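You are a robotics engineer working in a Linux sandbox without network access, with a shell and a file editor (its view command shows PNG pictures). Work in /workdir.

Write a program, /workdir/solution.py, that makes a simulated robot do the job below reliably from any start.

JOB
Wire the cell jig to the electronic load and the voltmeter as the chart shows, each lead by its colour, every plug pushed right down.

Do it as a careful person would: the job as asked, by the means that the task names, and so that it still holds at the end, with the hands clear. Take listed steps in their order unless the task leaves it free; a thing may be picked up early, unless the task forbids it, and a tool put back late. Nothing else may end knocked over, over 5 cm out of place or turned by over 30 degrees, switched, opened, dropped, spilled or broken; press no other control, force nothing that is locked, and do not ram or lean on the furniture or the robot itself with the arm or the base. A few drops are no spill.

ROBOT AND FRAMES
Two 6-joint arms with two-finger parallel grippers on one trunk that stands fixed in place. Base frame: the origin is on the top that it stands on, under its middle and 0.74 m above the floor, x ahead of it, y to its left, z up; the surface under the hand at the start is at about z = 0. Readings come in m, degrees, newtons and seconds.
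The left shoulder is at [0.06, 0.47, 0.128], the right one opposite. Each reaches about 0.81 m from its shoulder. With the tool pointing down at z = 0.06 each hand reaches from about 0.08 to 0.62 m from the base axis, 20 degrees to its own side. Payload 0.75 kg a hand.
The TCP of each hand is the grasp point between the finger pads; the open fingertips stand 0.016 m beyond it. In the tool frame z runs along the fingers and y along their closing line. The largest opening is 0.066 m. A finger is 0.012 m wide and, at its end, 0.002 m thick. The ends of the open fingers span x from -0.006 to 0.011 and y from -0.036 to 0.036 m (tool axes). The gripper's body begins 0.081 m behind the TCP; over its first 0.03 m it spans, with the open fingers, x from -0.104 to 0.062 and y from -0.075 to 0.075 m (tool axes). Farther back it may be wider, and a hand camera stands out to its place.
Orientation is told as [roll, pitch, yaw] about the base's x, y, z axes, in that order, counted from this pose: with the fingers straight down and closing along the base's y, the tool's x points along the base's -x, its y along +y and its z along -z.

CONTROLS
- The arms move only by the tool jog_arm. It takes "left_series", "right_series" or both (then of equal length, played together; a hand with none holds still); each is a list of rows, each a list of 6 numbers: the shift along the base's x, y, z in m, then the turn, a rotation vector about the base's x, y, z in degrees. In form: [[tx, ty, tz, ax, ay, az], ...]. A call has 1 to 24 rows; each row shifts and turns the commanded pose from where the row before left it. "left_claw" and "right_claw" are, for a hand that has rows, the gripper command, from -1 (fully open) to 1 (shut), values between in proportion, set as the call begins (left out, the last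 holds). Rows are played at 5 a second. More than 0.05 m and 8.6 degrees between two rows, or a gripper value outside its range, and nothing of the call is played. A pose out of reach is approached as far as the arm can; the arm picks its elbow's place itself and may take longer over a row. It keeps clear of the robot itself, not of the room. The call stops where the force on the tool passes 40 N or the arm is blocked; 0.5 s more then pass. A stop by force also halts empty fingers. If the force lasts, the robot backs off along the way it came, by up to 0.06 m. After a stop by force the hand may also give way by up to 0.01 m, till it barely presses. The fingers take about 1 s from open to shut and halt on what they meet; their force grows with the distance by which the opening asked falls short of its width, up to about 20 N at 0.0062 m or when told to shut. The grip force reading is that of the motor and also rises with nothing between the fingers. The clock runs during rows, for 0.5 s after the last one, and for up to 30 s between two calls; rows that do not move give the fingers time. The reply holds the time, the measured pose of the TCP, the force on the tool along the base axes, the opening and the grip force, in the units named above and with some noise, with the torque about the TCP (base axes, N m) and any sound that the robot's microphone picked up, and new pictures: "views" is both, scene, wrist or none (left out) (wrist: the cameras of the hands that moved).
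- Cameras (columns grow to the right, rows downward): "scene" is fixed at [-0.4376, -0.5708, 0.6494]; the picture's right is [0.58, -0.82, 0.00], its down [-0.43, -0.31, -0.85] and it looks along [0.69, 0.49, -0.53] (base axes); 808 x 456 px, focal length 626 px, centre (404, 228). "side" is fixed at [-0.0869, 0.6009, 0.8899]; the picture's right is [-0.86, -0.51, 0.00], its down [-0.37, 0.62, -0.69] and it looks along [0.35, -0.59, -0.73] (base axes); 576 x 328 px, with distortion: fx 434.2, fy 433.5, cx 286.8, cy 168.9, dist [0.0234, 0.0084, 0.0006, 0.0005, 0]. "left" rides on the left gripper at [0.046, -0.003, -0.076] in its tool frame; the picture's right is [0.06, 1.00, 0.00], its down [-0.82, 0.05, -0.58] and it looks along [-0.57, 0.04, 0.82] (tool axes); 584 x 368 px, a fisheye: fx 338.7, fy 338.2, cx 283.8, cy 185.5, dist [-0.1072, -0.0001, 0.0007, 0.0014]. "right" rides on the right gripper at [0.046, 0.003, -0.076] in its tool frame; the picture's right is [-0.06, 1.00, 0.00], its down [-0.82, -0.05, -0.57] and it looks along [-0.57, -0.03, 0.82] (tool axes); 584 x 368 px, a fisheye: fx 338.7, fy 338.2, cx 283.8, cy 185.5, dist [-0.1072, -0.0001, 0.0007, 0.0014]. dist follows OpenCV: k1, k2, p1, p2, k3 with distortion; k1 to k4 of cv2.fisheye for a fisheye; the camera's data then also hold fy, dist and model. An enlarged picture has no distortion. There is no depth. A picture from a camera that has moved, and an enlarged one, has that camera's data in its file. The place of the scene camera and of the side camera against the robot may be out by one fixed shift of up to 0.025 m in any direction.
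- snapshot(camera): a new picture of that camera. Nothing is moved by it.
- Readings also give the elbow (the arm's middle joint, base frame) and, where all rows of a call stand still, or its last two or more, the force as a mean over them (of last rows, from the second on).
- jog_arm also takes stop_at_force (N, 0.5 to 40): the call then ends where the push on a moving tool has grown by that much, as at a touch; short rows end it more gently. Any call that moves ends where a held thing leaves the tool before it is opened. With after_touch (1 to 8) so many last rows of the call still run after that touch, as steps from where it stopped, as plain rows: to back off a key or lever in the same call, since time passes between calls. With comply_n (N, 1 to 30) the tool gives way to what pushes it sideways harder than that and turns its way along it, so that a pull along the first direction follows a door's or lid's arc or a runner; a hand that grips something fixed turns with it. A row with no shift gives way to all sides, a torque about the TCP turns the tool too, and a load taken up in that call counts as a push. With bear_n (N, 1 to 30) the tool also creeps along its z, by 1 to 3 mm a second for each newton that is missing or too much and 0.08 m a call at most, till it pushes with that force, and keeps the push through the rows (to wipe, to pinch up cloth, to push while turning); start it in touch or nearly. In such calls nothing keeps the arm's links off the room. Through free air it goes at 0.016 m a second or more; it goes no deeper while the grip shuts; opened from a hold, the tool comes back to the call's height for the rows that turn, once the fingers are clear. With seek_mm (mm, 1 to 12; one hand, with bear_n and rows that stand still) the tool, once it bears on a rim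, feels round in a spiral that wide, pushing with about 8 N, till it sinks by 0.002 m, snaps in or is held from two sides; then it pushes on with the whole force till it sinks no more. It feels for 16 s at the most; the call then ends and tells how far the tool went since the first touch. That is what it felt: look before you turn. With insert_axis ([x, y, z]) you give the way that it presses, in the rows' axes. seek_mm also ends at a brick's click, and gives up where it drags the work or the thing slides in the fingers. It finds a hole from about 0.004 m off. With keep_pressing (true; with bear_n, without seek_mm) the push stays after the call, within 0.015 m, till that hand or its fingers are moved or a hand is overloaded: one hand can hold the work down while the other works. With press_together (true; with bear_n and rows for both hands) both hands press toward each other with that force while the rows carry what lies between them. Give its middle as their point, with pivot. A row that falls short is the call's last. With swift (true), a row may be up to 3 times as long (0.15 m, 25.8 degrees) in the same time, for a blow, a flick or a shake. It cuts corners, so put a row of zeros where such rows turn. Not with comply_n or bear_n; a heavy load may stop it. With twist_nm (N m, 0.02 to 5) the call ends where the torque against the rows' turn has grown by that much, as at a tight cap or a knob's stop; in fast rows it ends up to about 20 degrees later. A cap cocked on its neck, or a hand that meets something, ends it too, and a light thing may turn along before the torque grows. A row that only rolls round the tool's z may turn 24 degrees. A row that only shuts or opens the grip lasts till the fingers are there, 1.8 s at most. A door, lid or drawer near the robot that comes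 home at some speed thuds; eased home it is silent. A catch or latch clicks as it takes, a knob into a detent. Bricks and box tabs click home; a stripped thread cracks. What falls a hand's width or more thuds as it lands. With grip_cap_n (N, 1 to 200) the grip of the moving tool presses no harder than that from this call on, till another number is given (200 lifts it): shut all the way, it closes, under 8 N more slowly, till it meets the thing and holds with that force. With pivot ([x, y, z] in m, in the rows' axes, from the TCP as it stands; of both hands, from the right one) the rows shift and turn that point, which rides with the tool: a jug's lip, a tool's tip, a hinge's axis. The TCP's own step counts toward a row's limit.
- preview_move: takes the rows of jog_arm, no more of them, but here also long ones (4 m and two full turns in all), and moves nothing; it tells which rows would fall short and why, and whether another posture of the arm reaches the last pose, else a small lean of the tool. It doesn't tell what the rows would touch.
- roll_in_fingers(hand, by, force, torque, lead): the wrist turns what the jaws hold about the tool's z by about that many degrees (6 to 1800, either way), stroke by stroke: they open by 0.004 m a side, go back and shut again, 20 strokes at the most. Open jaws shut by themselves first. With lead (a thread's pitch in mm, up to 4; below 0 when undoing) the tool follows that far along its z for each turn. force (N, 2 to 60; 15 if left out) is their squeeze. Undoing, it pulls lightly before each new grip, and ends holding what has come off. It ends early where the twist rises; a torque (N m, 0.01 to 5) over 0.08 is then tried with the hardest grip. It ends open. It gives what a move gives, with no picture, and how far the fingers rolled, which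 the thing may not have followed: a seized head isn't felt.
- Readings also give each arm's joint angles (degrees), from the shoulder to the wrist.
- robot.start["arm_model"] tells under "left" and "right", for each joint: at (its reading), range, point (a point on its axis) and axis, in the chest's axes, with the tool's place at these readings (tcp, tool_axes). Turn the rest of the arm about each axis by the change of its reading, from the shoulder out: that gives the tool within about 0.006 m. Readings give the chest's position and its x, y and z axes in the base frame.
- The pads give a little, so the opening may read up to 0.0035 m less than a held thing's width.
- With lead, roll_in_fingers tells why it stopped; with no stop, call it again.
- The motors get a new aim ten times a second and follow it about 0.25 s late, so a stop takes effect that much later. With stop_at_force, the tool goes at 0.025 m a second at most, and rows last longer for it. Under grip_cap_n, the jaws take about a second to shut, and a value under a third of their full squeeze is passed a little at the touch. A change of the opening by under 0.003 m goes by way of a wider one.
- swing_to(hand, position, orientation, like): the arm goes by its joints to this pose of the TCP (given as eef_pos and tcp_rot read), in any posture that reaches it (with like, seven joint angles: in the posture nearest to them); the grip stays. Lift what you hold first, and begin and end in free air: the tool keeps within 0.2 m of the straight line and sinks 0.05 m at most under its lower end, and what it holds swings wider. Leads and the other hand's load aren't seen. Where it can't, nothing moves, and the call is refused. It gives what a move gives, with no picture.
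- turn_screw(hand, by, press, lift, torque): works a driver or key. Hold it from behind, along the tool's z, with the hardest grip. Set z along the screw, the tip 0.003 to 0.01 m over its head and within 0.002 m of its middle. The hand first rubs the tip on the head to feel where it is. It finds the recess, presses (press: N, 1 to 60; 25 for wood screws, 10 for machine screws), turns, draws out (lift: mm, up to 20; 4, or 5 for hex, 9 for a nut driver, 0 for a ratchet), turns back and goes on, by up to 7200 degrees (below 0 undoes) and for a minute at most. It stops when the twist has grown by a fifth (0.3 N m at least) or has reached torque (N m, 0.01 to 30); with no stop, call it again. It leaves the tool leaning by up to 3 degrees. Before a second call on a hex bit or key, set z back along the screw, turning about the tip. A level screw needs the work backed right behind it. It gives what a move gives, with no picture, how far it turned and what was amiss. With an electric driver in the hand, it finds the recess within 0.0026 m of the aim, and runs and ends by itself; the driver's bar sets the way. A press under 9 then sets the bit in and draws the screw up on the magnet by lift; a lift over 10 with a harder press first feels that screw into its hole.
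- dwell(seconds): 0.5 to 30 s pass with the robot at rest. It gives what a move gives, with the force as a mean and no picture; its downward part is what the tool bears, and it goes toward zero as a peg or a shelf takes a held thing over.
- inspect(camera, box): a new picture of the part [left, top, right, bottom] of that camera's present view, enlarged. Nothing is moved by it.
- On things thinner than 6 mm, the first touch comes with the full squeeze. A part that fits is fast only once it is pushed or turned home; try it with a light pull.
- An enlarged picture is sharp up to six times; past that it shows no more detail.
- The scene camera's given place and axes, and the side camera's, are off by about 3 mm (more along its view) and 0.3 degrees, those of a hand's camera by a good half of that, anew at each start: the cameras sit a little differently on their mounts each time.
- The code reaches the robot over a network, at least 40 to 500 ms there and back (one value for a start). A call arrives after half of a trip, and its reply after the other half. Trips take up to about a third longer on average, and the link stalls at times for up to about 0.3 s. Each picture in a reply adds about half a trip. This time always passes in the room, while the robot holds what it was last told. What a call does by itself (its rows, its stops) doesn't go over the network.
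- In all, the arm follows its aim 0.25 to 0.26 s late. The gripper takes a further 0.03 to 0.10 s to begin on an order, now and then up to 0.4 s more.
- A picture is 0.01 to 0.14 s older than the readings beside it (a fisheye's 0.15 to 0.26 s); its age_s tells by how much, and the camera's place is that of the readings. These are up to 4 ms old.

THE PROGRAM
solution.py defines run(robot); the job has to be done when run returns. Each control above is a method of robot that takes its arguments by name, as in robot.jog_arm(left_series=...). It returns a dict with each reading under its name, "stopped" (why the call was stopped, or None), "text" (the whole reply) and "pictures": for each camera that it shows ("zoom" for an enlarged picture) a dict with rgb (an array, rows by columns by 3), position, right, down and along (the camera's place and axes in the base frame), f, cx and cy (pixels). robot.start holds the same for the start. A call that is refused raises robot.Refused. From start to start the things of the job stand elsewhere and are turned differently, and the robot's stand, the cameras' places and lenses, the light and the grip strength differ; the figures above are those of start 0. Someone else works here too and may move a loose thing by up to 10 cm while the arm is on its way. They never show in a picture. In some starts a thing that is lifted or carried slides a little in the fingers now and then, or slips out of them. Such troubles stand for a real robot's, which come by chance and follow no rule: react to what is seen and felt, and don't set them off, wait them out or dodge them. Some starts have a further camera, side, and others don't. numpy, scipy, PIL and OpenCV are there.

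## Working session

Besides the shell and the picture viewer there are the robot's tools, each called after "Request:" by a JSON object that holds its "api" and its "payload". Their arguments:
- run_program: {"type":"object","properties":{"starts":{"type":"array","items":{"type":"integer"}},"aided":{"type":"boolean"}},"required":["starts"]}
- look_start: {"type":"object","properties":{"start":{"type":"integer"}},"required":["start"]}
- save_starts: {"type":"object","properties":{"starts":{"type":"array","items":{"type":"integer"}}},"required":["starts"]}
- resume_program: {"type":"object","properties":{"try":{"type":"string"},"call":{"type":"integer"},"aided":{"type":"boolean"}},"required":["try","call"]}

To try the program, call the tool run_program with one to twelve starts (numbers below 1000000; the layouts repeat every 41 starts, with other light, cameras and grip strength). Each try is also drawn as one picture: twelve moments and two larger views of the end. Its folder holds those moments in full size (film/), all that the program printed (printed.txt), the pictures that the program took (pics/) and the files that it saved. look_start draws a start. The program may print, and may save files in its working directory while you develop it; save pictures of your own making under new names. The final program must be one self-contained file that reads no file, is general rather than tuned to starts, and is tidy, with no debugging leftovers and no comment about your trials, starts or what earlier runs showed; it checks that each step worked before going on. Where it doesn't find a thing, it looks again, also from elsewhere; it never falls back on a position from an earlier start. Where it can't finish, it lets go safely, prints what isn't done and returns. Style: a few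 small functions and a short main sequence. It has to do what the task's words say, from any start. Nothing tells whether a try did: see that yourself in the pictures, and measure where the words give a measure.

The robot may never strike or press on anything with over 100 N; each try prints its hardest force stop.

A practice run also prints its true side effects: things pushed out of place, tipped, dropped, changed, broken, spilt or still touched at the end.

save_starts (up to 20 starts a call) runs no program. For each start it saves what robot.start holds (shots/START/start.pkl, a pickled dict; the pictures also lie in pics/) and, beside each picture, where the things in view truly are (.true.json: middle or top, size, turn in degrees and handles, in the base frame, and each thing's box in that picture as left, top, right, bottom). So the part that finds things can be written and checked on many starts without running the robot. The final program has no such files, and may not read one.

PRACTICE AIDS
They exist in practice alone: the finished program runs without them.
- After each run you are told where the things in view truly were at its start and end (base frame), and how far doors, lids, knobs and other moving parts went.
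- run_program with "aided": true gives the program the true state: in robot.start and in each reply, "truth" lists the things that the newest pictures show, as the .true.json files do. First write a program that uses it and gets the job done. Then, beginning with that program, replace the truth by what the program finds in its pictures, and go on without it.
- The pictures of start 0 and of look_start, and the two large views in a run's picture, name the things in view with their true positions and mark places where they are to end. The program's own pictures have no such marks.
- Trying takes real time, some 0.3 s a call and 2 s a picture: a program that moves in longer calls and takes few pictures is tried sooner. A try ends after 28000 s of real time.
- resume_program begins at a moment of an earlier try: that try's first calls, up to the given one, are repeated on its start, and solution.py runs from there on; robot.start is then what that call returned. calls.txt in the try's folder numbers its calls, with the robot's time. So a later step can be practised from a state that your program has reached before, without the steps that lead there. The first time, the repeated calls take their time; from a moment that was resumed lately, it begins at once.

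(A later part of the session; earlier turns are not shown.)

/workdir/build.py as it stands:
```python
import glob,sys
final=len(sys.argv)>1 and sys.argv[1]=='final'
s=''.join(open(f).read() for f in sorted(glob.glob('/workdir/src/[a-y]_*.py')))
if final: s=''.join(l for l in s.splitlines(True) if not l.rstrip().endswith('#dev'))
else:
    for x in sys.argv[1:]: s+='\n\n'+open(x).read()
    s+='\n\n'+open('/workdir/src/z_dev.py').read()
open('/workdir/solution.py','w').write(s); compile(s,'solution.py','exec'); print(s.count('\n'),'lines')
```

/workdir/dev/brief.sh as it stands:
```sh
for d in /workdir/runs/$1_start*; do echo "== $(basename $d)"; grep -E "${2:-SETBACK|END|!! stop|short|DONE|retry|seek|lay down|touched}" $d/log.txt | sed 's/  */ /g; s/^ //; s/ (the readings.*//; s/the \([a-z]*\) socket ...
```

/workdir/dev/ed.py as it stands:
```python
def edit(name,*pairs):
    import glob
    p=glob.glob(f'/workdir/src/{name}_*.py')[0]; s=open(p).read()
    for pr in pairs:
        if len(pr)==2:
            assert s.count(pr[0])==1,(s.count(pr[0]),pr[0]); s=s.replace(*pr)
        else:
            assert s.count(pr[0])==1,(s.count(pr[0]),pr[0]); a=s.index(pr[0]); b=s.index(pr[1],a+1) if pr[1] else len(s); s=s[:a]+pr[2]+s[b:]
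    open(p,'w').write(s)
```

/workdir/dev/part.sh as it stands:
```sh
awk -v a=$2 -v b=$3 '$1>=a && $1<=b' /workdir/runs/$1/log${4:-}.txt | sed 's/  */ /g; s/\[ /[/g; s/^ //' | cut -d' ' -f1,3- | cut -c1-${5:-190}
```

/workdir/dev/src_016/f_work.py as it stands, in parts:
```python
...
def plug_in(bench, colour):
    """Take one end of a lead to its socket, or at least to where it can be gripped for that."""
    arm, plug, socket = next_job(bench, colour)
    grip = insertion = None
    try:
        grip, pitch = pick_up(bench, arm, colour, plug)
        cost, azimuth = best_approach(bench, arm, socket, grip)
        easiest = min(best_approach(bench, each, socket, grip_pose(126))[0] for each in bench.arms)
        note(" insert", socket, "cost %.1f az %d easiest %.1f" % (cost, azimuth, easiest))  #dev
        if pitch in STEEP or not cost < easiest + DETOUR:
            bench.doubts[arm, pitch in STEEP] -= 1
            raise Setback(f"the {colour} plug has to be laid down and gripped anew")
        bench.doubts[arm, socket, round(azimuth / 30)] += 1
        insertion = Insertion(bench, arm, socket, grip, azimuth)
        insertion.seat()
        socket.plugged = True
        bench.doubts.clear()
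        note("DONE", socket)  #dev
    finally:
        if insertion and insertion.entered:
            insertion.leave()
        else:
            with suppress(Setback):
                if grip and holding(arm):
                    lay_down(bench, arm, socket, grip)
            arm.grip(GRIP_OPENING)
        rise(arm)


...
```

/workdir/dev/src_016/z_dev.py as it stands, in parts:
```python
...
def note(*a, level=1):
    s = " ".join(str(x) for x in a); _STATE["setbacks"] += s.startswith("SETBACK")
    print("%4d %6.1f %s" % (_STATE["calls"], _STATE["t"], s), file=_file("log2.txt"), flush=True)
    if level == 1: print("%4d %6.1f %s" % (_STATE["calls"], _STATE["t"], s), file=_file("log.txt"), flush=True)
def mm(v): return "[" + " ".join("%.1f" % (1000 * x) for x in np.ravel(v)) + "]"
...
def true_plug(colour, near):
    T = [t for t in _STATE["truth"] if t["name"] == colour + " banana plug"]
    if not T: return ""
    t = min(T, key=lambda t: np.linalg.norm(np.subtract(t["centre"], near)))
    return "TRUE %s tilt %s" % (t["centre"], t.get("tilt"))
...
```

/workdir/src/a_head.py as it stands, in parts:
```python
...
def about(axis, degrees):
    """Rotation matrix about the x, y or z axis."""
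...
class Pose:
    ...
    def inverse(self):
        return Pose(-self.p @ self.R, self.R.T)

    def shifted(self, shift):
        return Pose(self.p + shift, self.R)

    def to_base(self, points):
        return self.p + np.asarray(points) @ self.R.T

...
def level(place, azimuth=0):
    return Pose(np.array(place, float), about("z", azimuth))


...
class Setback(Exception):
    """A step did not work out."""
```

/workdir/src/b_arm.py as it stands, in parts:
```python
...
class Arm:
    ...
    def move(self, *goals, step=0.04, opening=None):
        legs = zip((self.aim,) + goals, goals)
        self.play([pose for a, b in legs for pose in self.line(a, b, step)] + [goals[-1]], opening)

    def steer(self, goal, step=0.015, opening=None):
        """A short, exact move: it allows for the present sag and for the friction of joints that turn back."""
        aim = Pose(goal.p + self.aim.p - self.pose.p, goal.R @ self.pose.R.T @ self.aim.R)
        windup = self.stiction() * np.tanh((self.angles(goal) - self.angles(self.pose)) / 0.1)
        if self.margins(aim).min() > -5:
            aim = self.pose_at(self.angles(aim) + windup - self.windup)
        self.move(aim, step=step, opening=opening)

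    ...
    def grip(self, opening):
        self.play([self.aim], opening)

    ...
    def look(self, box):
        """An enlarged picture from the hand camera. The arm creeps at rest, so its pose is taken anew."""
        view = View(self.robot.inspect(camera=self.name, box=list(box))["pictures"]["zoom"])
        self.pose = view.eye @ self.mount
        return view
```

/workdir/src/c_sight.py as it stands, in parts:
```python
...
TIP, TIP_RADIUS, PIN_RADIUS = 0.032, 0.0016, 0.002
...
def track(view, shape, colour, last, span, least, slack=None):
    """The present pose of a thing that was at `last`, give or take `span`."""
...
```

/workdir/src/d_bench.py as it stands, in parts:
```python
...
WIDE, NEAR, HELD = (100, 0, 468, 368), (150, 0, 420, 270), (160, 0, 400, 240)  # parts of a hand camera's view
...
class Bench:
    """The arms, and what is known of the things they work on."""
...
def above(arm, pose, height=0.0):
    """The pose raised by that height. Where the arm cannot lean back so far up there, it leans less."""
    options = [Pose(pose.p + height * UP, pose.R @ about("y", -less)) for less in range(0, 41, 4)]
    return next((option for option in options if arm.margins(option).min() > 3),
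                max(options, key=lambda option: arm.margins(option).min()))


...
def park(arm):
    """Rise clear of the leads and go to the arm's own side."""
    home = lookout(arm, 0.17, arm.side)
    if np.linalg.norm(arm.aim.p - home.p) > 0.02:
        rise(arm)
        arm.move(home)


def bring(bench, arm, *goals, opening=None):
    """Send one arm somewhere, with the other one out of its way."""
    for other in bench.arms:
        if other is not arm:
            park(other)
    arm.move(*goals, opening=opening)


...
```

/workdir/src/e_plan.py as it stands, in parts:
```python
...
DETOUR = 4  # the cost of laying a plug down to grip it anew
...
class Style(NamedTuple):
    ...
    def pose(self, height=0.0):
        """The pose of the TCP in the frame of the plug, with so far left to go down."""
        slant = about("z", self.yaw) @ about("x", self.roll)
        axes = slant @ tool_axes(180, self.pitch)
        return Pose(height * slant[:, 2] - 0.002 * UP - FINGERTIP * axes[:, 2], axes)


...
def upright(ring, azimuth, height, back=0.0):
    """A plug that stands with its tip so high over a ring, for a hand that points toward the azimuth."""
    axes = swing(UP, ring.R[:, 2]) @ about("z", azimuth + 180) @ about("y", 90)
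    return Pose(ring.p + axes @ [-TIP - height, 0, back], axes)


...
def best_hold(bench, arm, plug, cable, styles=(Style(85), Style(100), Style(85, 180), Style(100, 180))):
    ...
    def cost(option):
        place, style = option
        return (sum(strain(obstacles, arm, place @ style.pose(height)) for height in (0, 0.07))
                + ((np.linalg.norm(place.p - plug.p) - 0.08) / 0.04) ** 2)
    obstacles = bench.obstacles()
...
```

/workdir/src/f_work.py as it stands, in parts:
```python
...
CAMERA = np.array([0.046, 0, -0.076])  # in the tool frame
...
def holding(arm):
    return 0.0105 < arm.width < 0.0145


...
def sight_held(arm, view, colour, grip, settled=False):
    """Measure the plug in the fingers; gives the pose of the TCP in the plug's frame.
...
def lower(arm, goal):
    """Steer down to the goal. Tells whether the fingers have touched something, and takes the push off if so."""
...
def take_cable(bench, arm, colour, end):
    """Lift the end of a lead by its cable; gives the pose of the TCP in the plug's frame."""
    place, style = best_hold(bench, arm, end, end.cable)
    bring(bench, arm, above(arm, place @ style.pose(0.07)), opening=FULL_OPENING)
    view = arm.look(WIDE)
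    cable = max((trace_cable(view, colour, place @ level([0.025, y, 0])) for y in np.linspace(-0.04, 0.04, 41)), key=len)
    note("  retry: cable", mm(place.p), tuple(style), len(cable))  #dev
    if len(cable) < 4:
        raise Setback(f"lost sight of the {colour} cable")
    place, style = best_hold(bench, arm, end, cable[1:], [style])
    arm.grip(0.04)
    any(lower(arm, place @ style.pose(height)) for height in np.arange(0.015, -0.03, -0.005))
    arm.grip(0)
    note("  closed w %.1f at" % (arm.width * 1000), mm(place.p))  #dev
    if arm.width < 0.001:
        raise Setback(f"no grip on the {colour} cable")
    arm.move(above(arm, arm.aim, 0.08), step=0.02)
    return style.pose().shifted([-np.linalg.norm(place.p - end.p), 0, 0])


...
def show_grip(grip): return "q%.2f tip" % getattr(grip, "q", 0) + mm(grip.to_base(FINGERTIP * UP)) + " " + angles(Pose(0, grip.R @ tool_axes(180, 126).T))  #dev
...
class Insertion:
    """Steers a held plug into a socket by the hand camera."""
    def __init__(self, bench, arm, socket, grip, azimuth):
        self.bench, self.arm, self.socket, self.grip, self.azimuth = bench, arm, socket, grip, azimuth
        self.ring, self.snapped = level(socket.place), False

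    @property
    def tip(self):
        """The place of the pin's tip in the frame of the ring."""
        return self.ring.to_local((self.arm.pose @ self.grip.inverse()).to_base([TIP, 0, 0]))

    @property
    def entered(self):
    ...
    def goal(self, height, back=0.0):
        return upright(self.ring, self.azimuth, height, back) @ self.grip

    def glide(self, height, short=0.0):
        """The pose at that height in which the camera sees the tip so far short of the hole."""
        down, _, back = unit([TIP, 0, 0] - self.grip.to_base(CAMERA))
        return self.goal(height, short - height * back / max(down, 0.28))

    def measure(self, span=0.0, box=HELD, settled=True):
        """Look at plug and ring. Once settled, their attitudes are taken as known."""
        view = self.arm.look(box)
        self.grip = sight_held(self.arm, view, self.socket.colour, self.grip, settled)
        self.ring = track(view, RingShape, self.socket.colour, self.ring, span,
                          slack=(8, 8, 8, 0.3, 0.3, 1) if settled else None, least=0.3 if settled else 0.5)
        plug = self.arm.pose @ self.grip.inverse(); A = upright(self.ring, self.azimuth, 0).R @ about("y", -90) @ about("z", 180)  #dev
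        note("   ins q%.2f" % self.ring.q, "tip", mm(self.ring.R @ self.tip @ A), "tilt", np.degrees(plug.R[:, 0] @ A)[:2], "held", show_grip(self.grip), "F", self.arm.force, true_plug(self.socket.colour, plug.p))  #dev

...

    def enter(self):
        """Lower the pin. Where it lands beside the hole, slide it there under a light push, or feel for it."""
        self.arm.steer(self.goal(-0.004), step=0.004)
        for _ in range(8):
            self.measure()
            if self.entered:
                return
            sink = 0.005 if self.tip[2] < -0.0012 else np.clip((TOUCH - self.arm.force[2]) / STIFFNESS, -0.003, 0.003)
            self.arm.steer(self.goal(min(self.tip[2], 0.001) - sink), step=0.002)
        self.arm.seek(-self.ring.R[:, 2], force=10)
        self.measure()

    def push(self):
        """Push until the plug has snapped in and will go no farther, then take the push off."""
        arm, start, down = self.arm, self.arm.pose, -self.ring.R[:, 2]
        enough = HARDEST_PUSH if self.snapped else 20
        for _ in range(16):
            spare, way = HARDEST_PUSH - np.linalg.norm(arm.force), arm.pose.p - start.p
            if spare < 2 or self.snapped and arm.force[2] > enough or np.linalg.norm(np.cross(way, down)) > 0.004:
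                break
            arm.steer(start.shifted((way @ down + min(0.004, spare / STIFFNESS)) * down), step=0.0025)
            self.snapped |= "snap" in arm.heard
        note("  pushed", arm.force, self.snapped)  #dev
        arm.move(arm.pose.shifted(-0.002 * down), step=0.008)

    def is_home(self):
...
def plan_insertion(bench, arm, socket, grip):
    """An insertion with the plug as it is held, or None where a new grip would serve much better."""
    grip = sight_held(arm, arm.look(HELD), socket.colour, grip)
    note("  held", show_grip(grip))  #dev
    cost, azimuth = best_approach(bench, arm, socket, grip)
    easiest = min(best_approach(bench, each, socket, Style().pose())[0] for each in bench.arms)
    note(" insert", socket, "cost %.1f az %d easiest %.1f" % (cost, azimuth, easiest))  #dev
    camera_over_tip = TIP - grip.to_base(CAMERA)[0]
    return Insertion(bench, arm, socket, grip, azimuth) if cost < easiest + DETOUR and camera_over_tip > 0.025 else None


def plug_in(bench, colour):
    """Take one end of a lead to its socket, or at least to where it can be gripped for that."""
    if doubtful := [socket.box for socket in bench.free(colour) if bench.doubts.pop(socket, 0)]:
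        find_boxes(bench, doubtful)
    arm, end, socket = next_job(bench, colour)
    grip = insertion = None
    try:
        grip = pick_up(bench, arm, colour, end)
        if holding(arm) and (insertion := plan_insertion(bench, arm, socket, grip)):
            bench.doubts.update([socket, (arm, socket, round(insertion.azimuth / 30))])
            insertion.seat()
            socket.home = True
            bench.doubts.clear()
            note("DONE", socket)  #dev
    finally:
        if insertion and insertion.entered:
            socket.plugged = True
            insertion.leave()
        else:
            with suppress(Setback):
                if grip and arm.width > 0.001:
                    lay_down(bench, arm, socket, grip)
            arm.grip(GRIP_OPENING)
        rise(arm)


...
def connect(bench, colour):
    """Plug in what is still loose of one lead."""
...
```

View /workdir/dev/v/a.png

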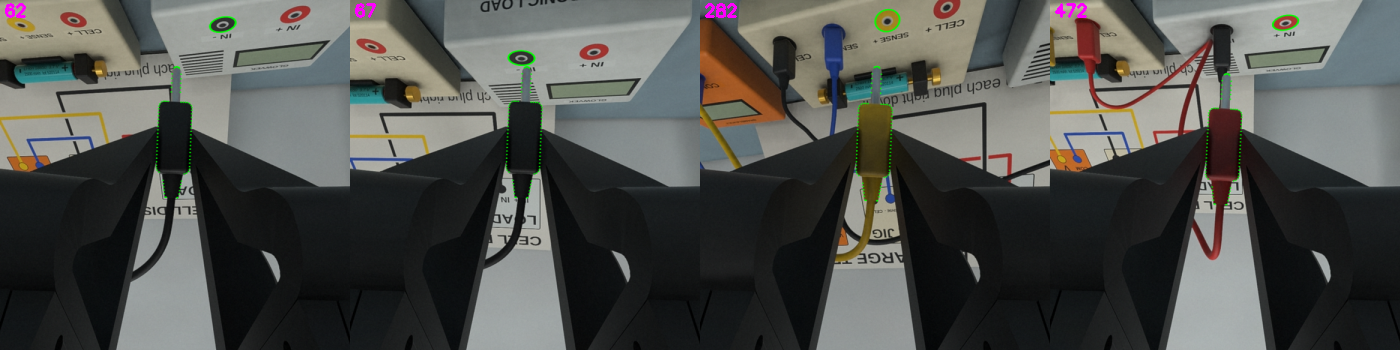

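```bash
cd /workdir && cat > /tmp/e3.py <<'EOF'
import sys; sys.path.insert(0,'/workdir/dev')
from ed import edit
edit('f',
('''    arm.grip(0.04)
    any(lower(arm, place @ style.pose(height)) for height in np.arange(0.015, -0.03, -0.005))
''','''    arm.steer(above(arm, place @ style.pose(0.055)), opening=0.034)
    for height in np.arange(0.045, -0.03, -0.006):
        if lower(arm, place @ style.pose(height)):
            break
'''),
('''        self.ring, self.snapped = level(socket.place), False
''','''        self.ring, self.snapped = level(socket.place), False
        self.trail = np.zeros(3)  # from the aim to the tool, when it goes down freely

    @property
    def workable(self):
        """Whether the plug is held, and so that the camera will look down on the ring."""
        return holding(self.arm) and TIP - self.grip.to_base(CAMERA)[0] > 0.025
'''),
('''    def measure(self, span=0.0''','''    def enter(self):''','''    def survey(self, span, box=HELD, least=0.7):
        """Look at plug and ring."""
        view = self.arm.look(box)
        self.grip = sight_held(self.arm, view, self.socket.colour, self.grip)
        self.ring = track(view, RingShape, self.socket.colour, self.ring, span, least)
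        self.tell()  #dev

    def measure(self, span=0.0):
        """Look at plug and ring from close by, taking their attitudes as known."""
        view = self.arm.look(HELD)
        self.grip = sight_held(self.arm, view, self.socket.colour, self.grip, settled=True)
        self.ring = track(view, RingShape, self.socket.colour, self.ring, span, least=0.3, slack=(8, 8, 8, 0.3, 0.3, 1))
        self.tell()  #dev
    def tell(self):  #dev
        plug = self.arm.pose @ self.grip.inverse(); A = upright(self.ring, self.azimuth, 0).R @ about("y", -90) @ about("z", 180)  #dev
        note("   ins q%.2f" % self.ring.q, "tip", mm(self.ring.R @ self.tip @ A), "tilt", np.degrees(plug.R[:, 0] @ A)[:2], "held", show_grip(self.grip), "F", self.arm.force, true_plug(self.socket.colour, plug.p))  #dev

    def advance(self, pose):
        if not self.workable:
            raise Setback(f"the {self.socket.colour} plug has slipped in the fingers")
        self.arm.steer(pose)

    def find_ring(self):
        """Carry the plug to where the ring comes into view; where it does not, tip the camera farther down."""
        for nod, aside, least in ((0, 0, 0.7), (20, 0.03, 0.7), (35, -0.03, 0.5)):
            if self.workable:
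                tipped = upright(self.ring, self.azimuth, 0.08, 0.06) @ Pose([0, aside, 0], about("y", -nod)) @ self.grip
                bring(self.bench, self.arm, tipped if nod else self.glide(0.045, short=-0.025))
                with suppress(Setback):
                    return self.survey(0.1 if nod else 0.08, WIDE, least)
        raise Setback(f"could not line the plug up with {self.socket}")

    def line_up(self):
        """Bring the tip to just over the hole. A cable may lie before it and hide the ring, so the pin hops there."""
        for height, short in ((0.032, -0.016), (0.012, 0.016)):
            self.advance(self.glide(height, short))
            with suppress(Setback):
                self.survey(0.03)
        self.advance(self.goal(0.035, back=0.025))
        self.advance(self.goal(0.03))
        for height in (0.008, 0.004, 0.003, 0.003):
            self.advance(self.goal(height))
            self.trail = self.arm.pose.p - self.arm.aim.p
            self.measure(0.015)
            if np.hypot(*self.tip[:2]) < 0.002 and self.tip[2] < 0.006:
                return

'''),
('''        arm.move(arm.pose.shifted(-0.002 * down), step=0.008)
''','''        arm.move(Pose(arm.pose.p - self.trail, arm.aim.R), step=0.008)
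'''),
('''    camera_over_tip = TIP''','''def plug_in''','''    insertion = Insertion(bench, arm, socket, grip, azimuth)
    return insertion if insertion.workable and cost < easiest + DETOUR else None


'''))
edit('e',('''- 0.08) / 0.04) ** 2)''','''- 0.08) / 0.05) ** 2)'''))
EOF
python /tmp/e3.py && python build.py && grep -n -E "^ *(27[0-9]|28[0-4]) " runs/022_start29/log.txt | cut -c1-110 | tail -4;  grep -E "DONE|plugs" runs/022_start29/log.txt | cut -c1-80 | sed -n 8,14p; sed -n '268,280p' runs/022_start29/calls.txt | cut -c1-70
```

```text
1268 lines
132: 282  421.9   option the red socket of the jig right 0.2 1.7
133: 282  421.9  pick right cost 0.0 (126, 0, 0) [174.6 -216.6 7.0]
134: 284  426.6    lying q0.83 [180.3 -242.6 4.2] ypr[-92 -1.4 -2.7] fingertip at [-21.3 -15.3 112.1] F [-0.4 
135: 284  426.6  pick right cost 0.0 (126, 0, 0) [180.3 -242.6 7.0]
 210  318.5 DONE the blue socket of the voltmeter
 217  329.2 plugs blue 0 [235.1 219.6 7.0] 99 q0.63
 235  358.0 plugs blue 0 [237.2 155.3 6.9] 119 q0.59
 273  408.8 DONE the blue socket of the jig
 282  421.9 plugs red 1 [174.6 -216.6 7.0] -88 q0.76 [203.8 220.7 7.0] 86 q0.67
 325  486.0 plugs red 0 [233.4 -45.8 7.0] -123 q0.76 [171.0 218.4 7.0] -155 q0.7
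 365  536.1 DONE the red socket of the load
268 402.8 s jog_arm
269 404.2 s jog_arm
270 405.5 s jog_arm
271 406.9 s jog_arm
272 408.8 s jog_arm
273 409.1 s inspect
274 410.5 s jog_arm
275 412.0 s jog_arm
276 413.6 s jog_arm
277 414.8 s jog_arm
278 418.1 s jog_arm
279 418.4 s inspect
280 420.4 s jog_arm
```

```bash
cd /workdir; ls runs | sed 's/_.*//' | uniq | tr '\n' ' '; ls runs | grep -v start | head; head -c 900 dev/x3.py; echo ...; grep -E "^ *[0-9]+ +[0-9.]+ box" runs/022_start29/log.txt | head -6; sh dev/part.sh 022_start29 272 281 2 140 | grep mv; ls runs/022_start29/pics | head -6; cat runs/022_start29/pics/000_left.json
```

```text
003 004 005 006 007 008 009 010 011 012 013 014 015 016 017 018 019 020 021 022 def run(robot):
    def show(r):
        for t in r.get("truth", []):
            if t["name"] in ("cell test jig",) or ("plug" in t["name"] and "banana" in t["name"]):
                print({k: v for k, v in t.items() if k in ("name", "centre", "tilt", "yaw")})
    r = robot.inspect(camera="scene", box=[230, 90, 450, 200]); show(r)
    robot.dwell(seconds=5)
    r = robot.snapshot(camera="scene"); show(r)
    robot.snapshot(camera="left")
...
   4    6.4 box load [356.6 262.8 46.0] -5 1
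   4    6.4 box jig [349.0 39.9 34.0] -3 3
   7   10.9 box voltmeter [313.5 -132.8 40.0] 1 1
   9   13.4 box voltmeter [323.0 -147.7 40.0] -1 1
  12   19.1 box jig [352.7 38.7 34.0] -3 3
  14   21.9 box load [344.5 256.9 46.0] -5 1
272 mv l 6 [350.3 7.7 63.0] trail [0.2 0.4 -2.2] F [6.7 -10.9 -4.3] w 12.9 q [-73 30 101 86 45 -115]
274 mv l 1 [348.2 9.1 60.4] trail [-1.9 1.8 -4.8] F [2.6 -7.9 -2.6] w 28.1 q [-73 30 102 86 45 -115]
275 mv l 4 [324.8 14.9 81.2] trail [-2.5 -0.7 -7.3] F [3.9 -10.7 -5. ] w 28.1 q [-76 26 104 81 48 -112]
276 mv l 4 [278.5 27.7 135.6] trail [-2.7 -1.5 -3.5] F [1.5 -11.3 -3.7] w 28.1 q [-82 16 107 74 53 -105]
277 mv l 2 [278.6 29.6 162.7] trail [-2.6 0.4 -7.3] F [0.5 -2.1 -7.3] w 28.1 q [-82 13 104 70 55 -98]
278 mv l 13 [233.9 220.9 340.0] trail [-0.0 -3.2 0.0] F [1.7 -2.3 -4.1] w 66.0 q [-49 -2 71 -10 119 -54]
280 mv l 4 [199.8 325.5 347.0] trail [-0.2 -4.5 7.0] F [4.5 -4.2 5.2] w 66.0 q [-38 -20 88 -9 121 -42]
281 mv r 4 [205.2 -224.2 347.6] trail [-2.2 -1.7 7.6] F [-5.4 -5.1 -7.9] w 66.0 q [51 -4 73 14 120 57]
000_left.json
000_left.png
000_right.json
000_right.png
000_scene.json
000_scene.png
{"position": [0.2783, 0.1348, 0.3435], "right": [-0.0566, 0.9984, 0.0127], "down": [0.8214, 0.0394, 0.569], "along": [0.5676, 0.0426, -0.8223], "f": 338.7, "cx": 283.8, "cy": 185.5, "fy": 338.2, "dist": [-0.1072, -0.0001, 0.0007, 0.0014], "model": "fisheye", "age_s": 0.249}
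```

```bash
cd /workdir && cat > dev/x5.py <<'EOF'
# resume with black and blue in place
def run(robot):
    s = dict(robot.start); s.update(robot.dwell(seconds=0.5))
    s["pictures"] = {n: robot.snapshot(camera=n)["pictures"][n] for n in ("left", "right")}
    s.setdefault("arm_model", {n: {"point": [0, [0.06, k * 0.47, 0]]} for n, k in (("left", 1), ("right", -1))})
    robot.start = s
    bench = Bench(robot)
    for box, (x, y, a) in zip(bench.boxes, ((0.3445, 0.2569, -5), (0.3527, 0.0387, -3), (0.323, -0.1477, -1))):
        box.pose = level([x, y, box.height], a)
    for socket in bench.sockets:
        socket.plugged = socket.home = socket.colour in ("black", "blue")
    for colour in ("red", "yellow"):
        connect(bench, colour)
    for arm in bench.arms: park(arm)
EOF
python build.py dev/x5.py
```

```text
1284 lines
```

Request:
{"api": "resume_program", "payload": {"try": "022_start29", "call": 277, "aided": true}}

```text
start 29: the program ran to its end; ended at 681 s after 205 calls; force stops 0; side effects: none; picture: runs/023_start29/film.png
truly, at the start (base frame, m): red test lead middle [0.205, -0.021, 0.003]; red banana plug middle [0.203, 0.202, 0.007], turned -97.0 degrees; red banana plug middle [0.207, -0.245, 0.007], turned -98.0 degrees; black test lead middle [0.27, 0.107, 0.003]; black banana plug middle [0.244, 0.329, 0.007], turned -91.0 degrees; black banana plug middle [0.295, -0.115, 0.007], turned -92.0 degrees; yellow test lead middle [0.153, -0.064, 0.003]; yellow banana plug middle [0.137, 0.159, 0.007], turned -93.0 degrees; yellow banana plug middle [0.169, -0.287, 0.007], turned -94.0 degrees; blue test lead middle [0.264, -0.004, 0.003]; blue banana plug middle [0.238, 0.218, 0.007], turned -91.0 degrees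; blue banana plug middle [0.289, -0.226, 0.007], turned -92.0 degrees; bench voltmeter middle [0.386, -0.157, 0.02], turned -90.0 degrees; electronic load middle [0.388, 0.245, 0.023], turned -92.0 degrees; cell test jig middle [0.392, 0.025, 0.029], turned -90.0 degrees; wiring chart middle [0.574, 0.025, 0.133], turned -90.0 degrees
truly, at the end (base frame, m): red test lead middle [0.408, 0.175, 0.121]; red banana plug middle [0.347, 0.273, 0.058], turned -180.0 degrees; red banana plug middle [0.346, 0.088, 0.046], turned 13.0 degrees; black test lead middle [0.341, 0.075, 0.07]; black banana plug middle [0.344, 0.223, 0.058], turned 179.0 degrees; black banana plug middle [0.35, -0.044, 0.046], turned -1.0 degrees; yellow test lead middle [0.366, -0.084, 0.101]; yellow banana plug middle [0.347, 0.044, 0.046], turned 175.0 degrees; yellow banana plug middle [0.352, -0.188, 0.052], turned 6.0 degrees; blue test lead middle [0.419, -0.067, 0.117]; blue banana plug middle [0.348, 0.0, 0.046], turned 161.0 degrees; blue banana plug middle [0.35, -0.138, 0.052], turned 5.0 degrees; green terminal plug middle [0.275, 0.483, 0.019], turned -90.0 degrees; cell sensing card middle [0.333, 0.483, 0.026], turned -90.0 degrees; electronic load middle [0.387, 0.246, 0.023], turned -93.0 degrees; silver knob middle [0.21, 0.523, 0.014], turned 90.0 degrees
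```

```bash
cd /workdir && sh dev/brief.sh 023 'SETBACK|!! stop|retry|seek|lay down|DONE' 100; sh dev/part.sh 023_start29 0 300 "" 62 | grep -A7 "insert the .* of the jig"; python build.py
```

```text
== 023_start29
53 DONE red jig
99 DONE red load
153 DONE yellow jig
200 DONE yellow voltmeter
20 insert the red socket of the jig cost 0.2 az 10 easiest 0.2
24 ins q0.93 tip [-55.6 -13.2 63.7] tilt [-16. -3.2] held q0.5
32 ins q0.58 tip [-8.4 11.5 7.1] tilt [-0.2 0.4] held q0.50 ti
34 ins q0.55 tip [0.1 0.3 2.5] tilt [-0.1 -0.1] held q0.57 tip
36 ins q0.54 tip [-0.3 1.2 -1.0] tilt [0.3 0.3] held q0.46 tip
38 ins q0.52 tip [-0.8 0.1 -3.8] tilt [0.2 -0.4] held q0.47 ti
46 mv r 4 [341.9 72.8 48.4] trail [9.3 -1.4 10.4] F [0.8 1.3 1
51 pushed [0.4 -12.9 20.5] True
--
121 insert the yellow socket of the jig cost 0.7 az -5 easiest
125 ins q0.70 tip [-77.8 -24.1 86.8] tilt [-18.3 -2.6] held q0
127 ins q0.72 tip [-45.2 6.0 32.5] tilt [-2.8 -0.8] held q0.46
133 ins q0.68 tip [2.0 1.0 8.6] tilt [-0.1 -0.2] held q0.36 ti
135 ins q0.57 tip [1.0 1.7 3.3] tilt [-0.2 0.1] held q0.39 tip
137 ins q0.63 tip [1.0 -0.3 4.6] tilt [0.3 -0.2] held q0.40 ti
139 ins q0.44 tip [-0.5 -0.3 -0.6] tilt [0.2 -0. ] held q0.36 
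141 ins q0.45 tip [-1.2 -0.4 -1.9] tilt [0.1 -0. ] held q0.40 
1268 lines
```

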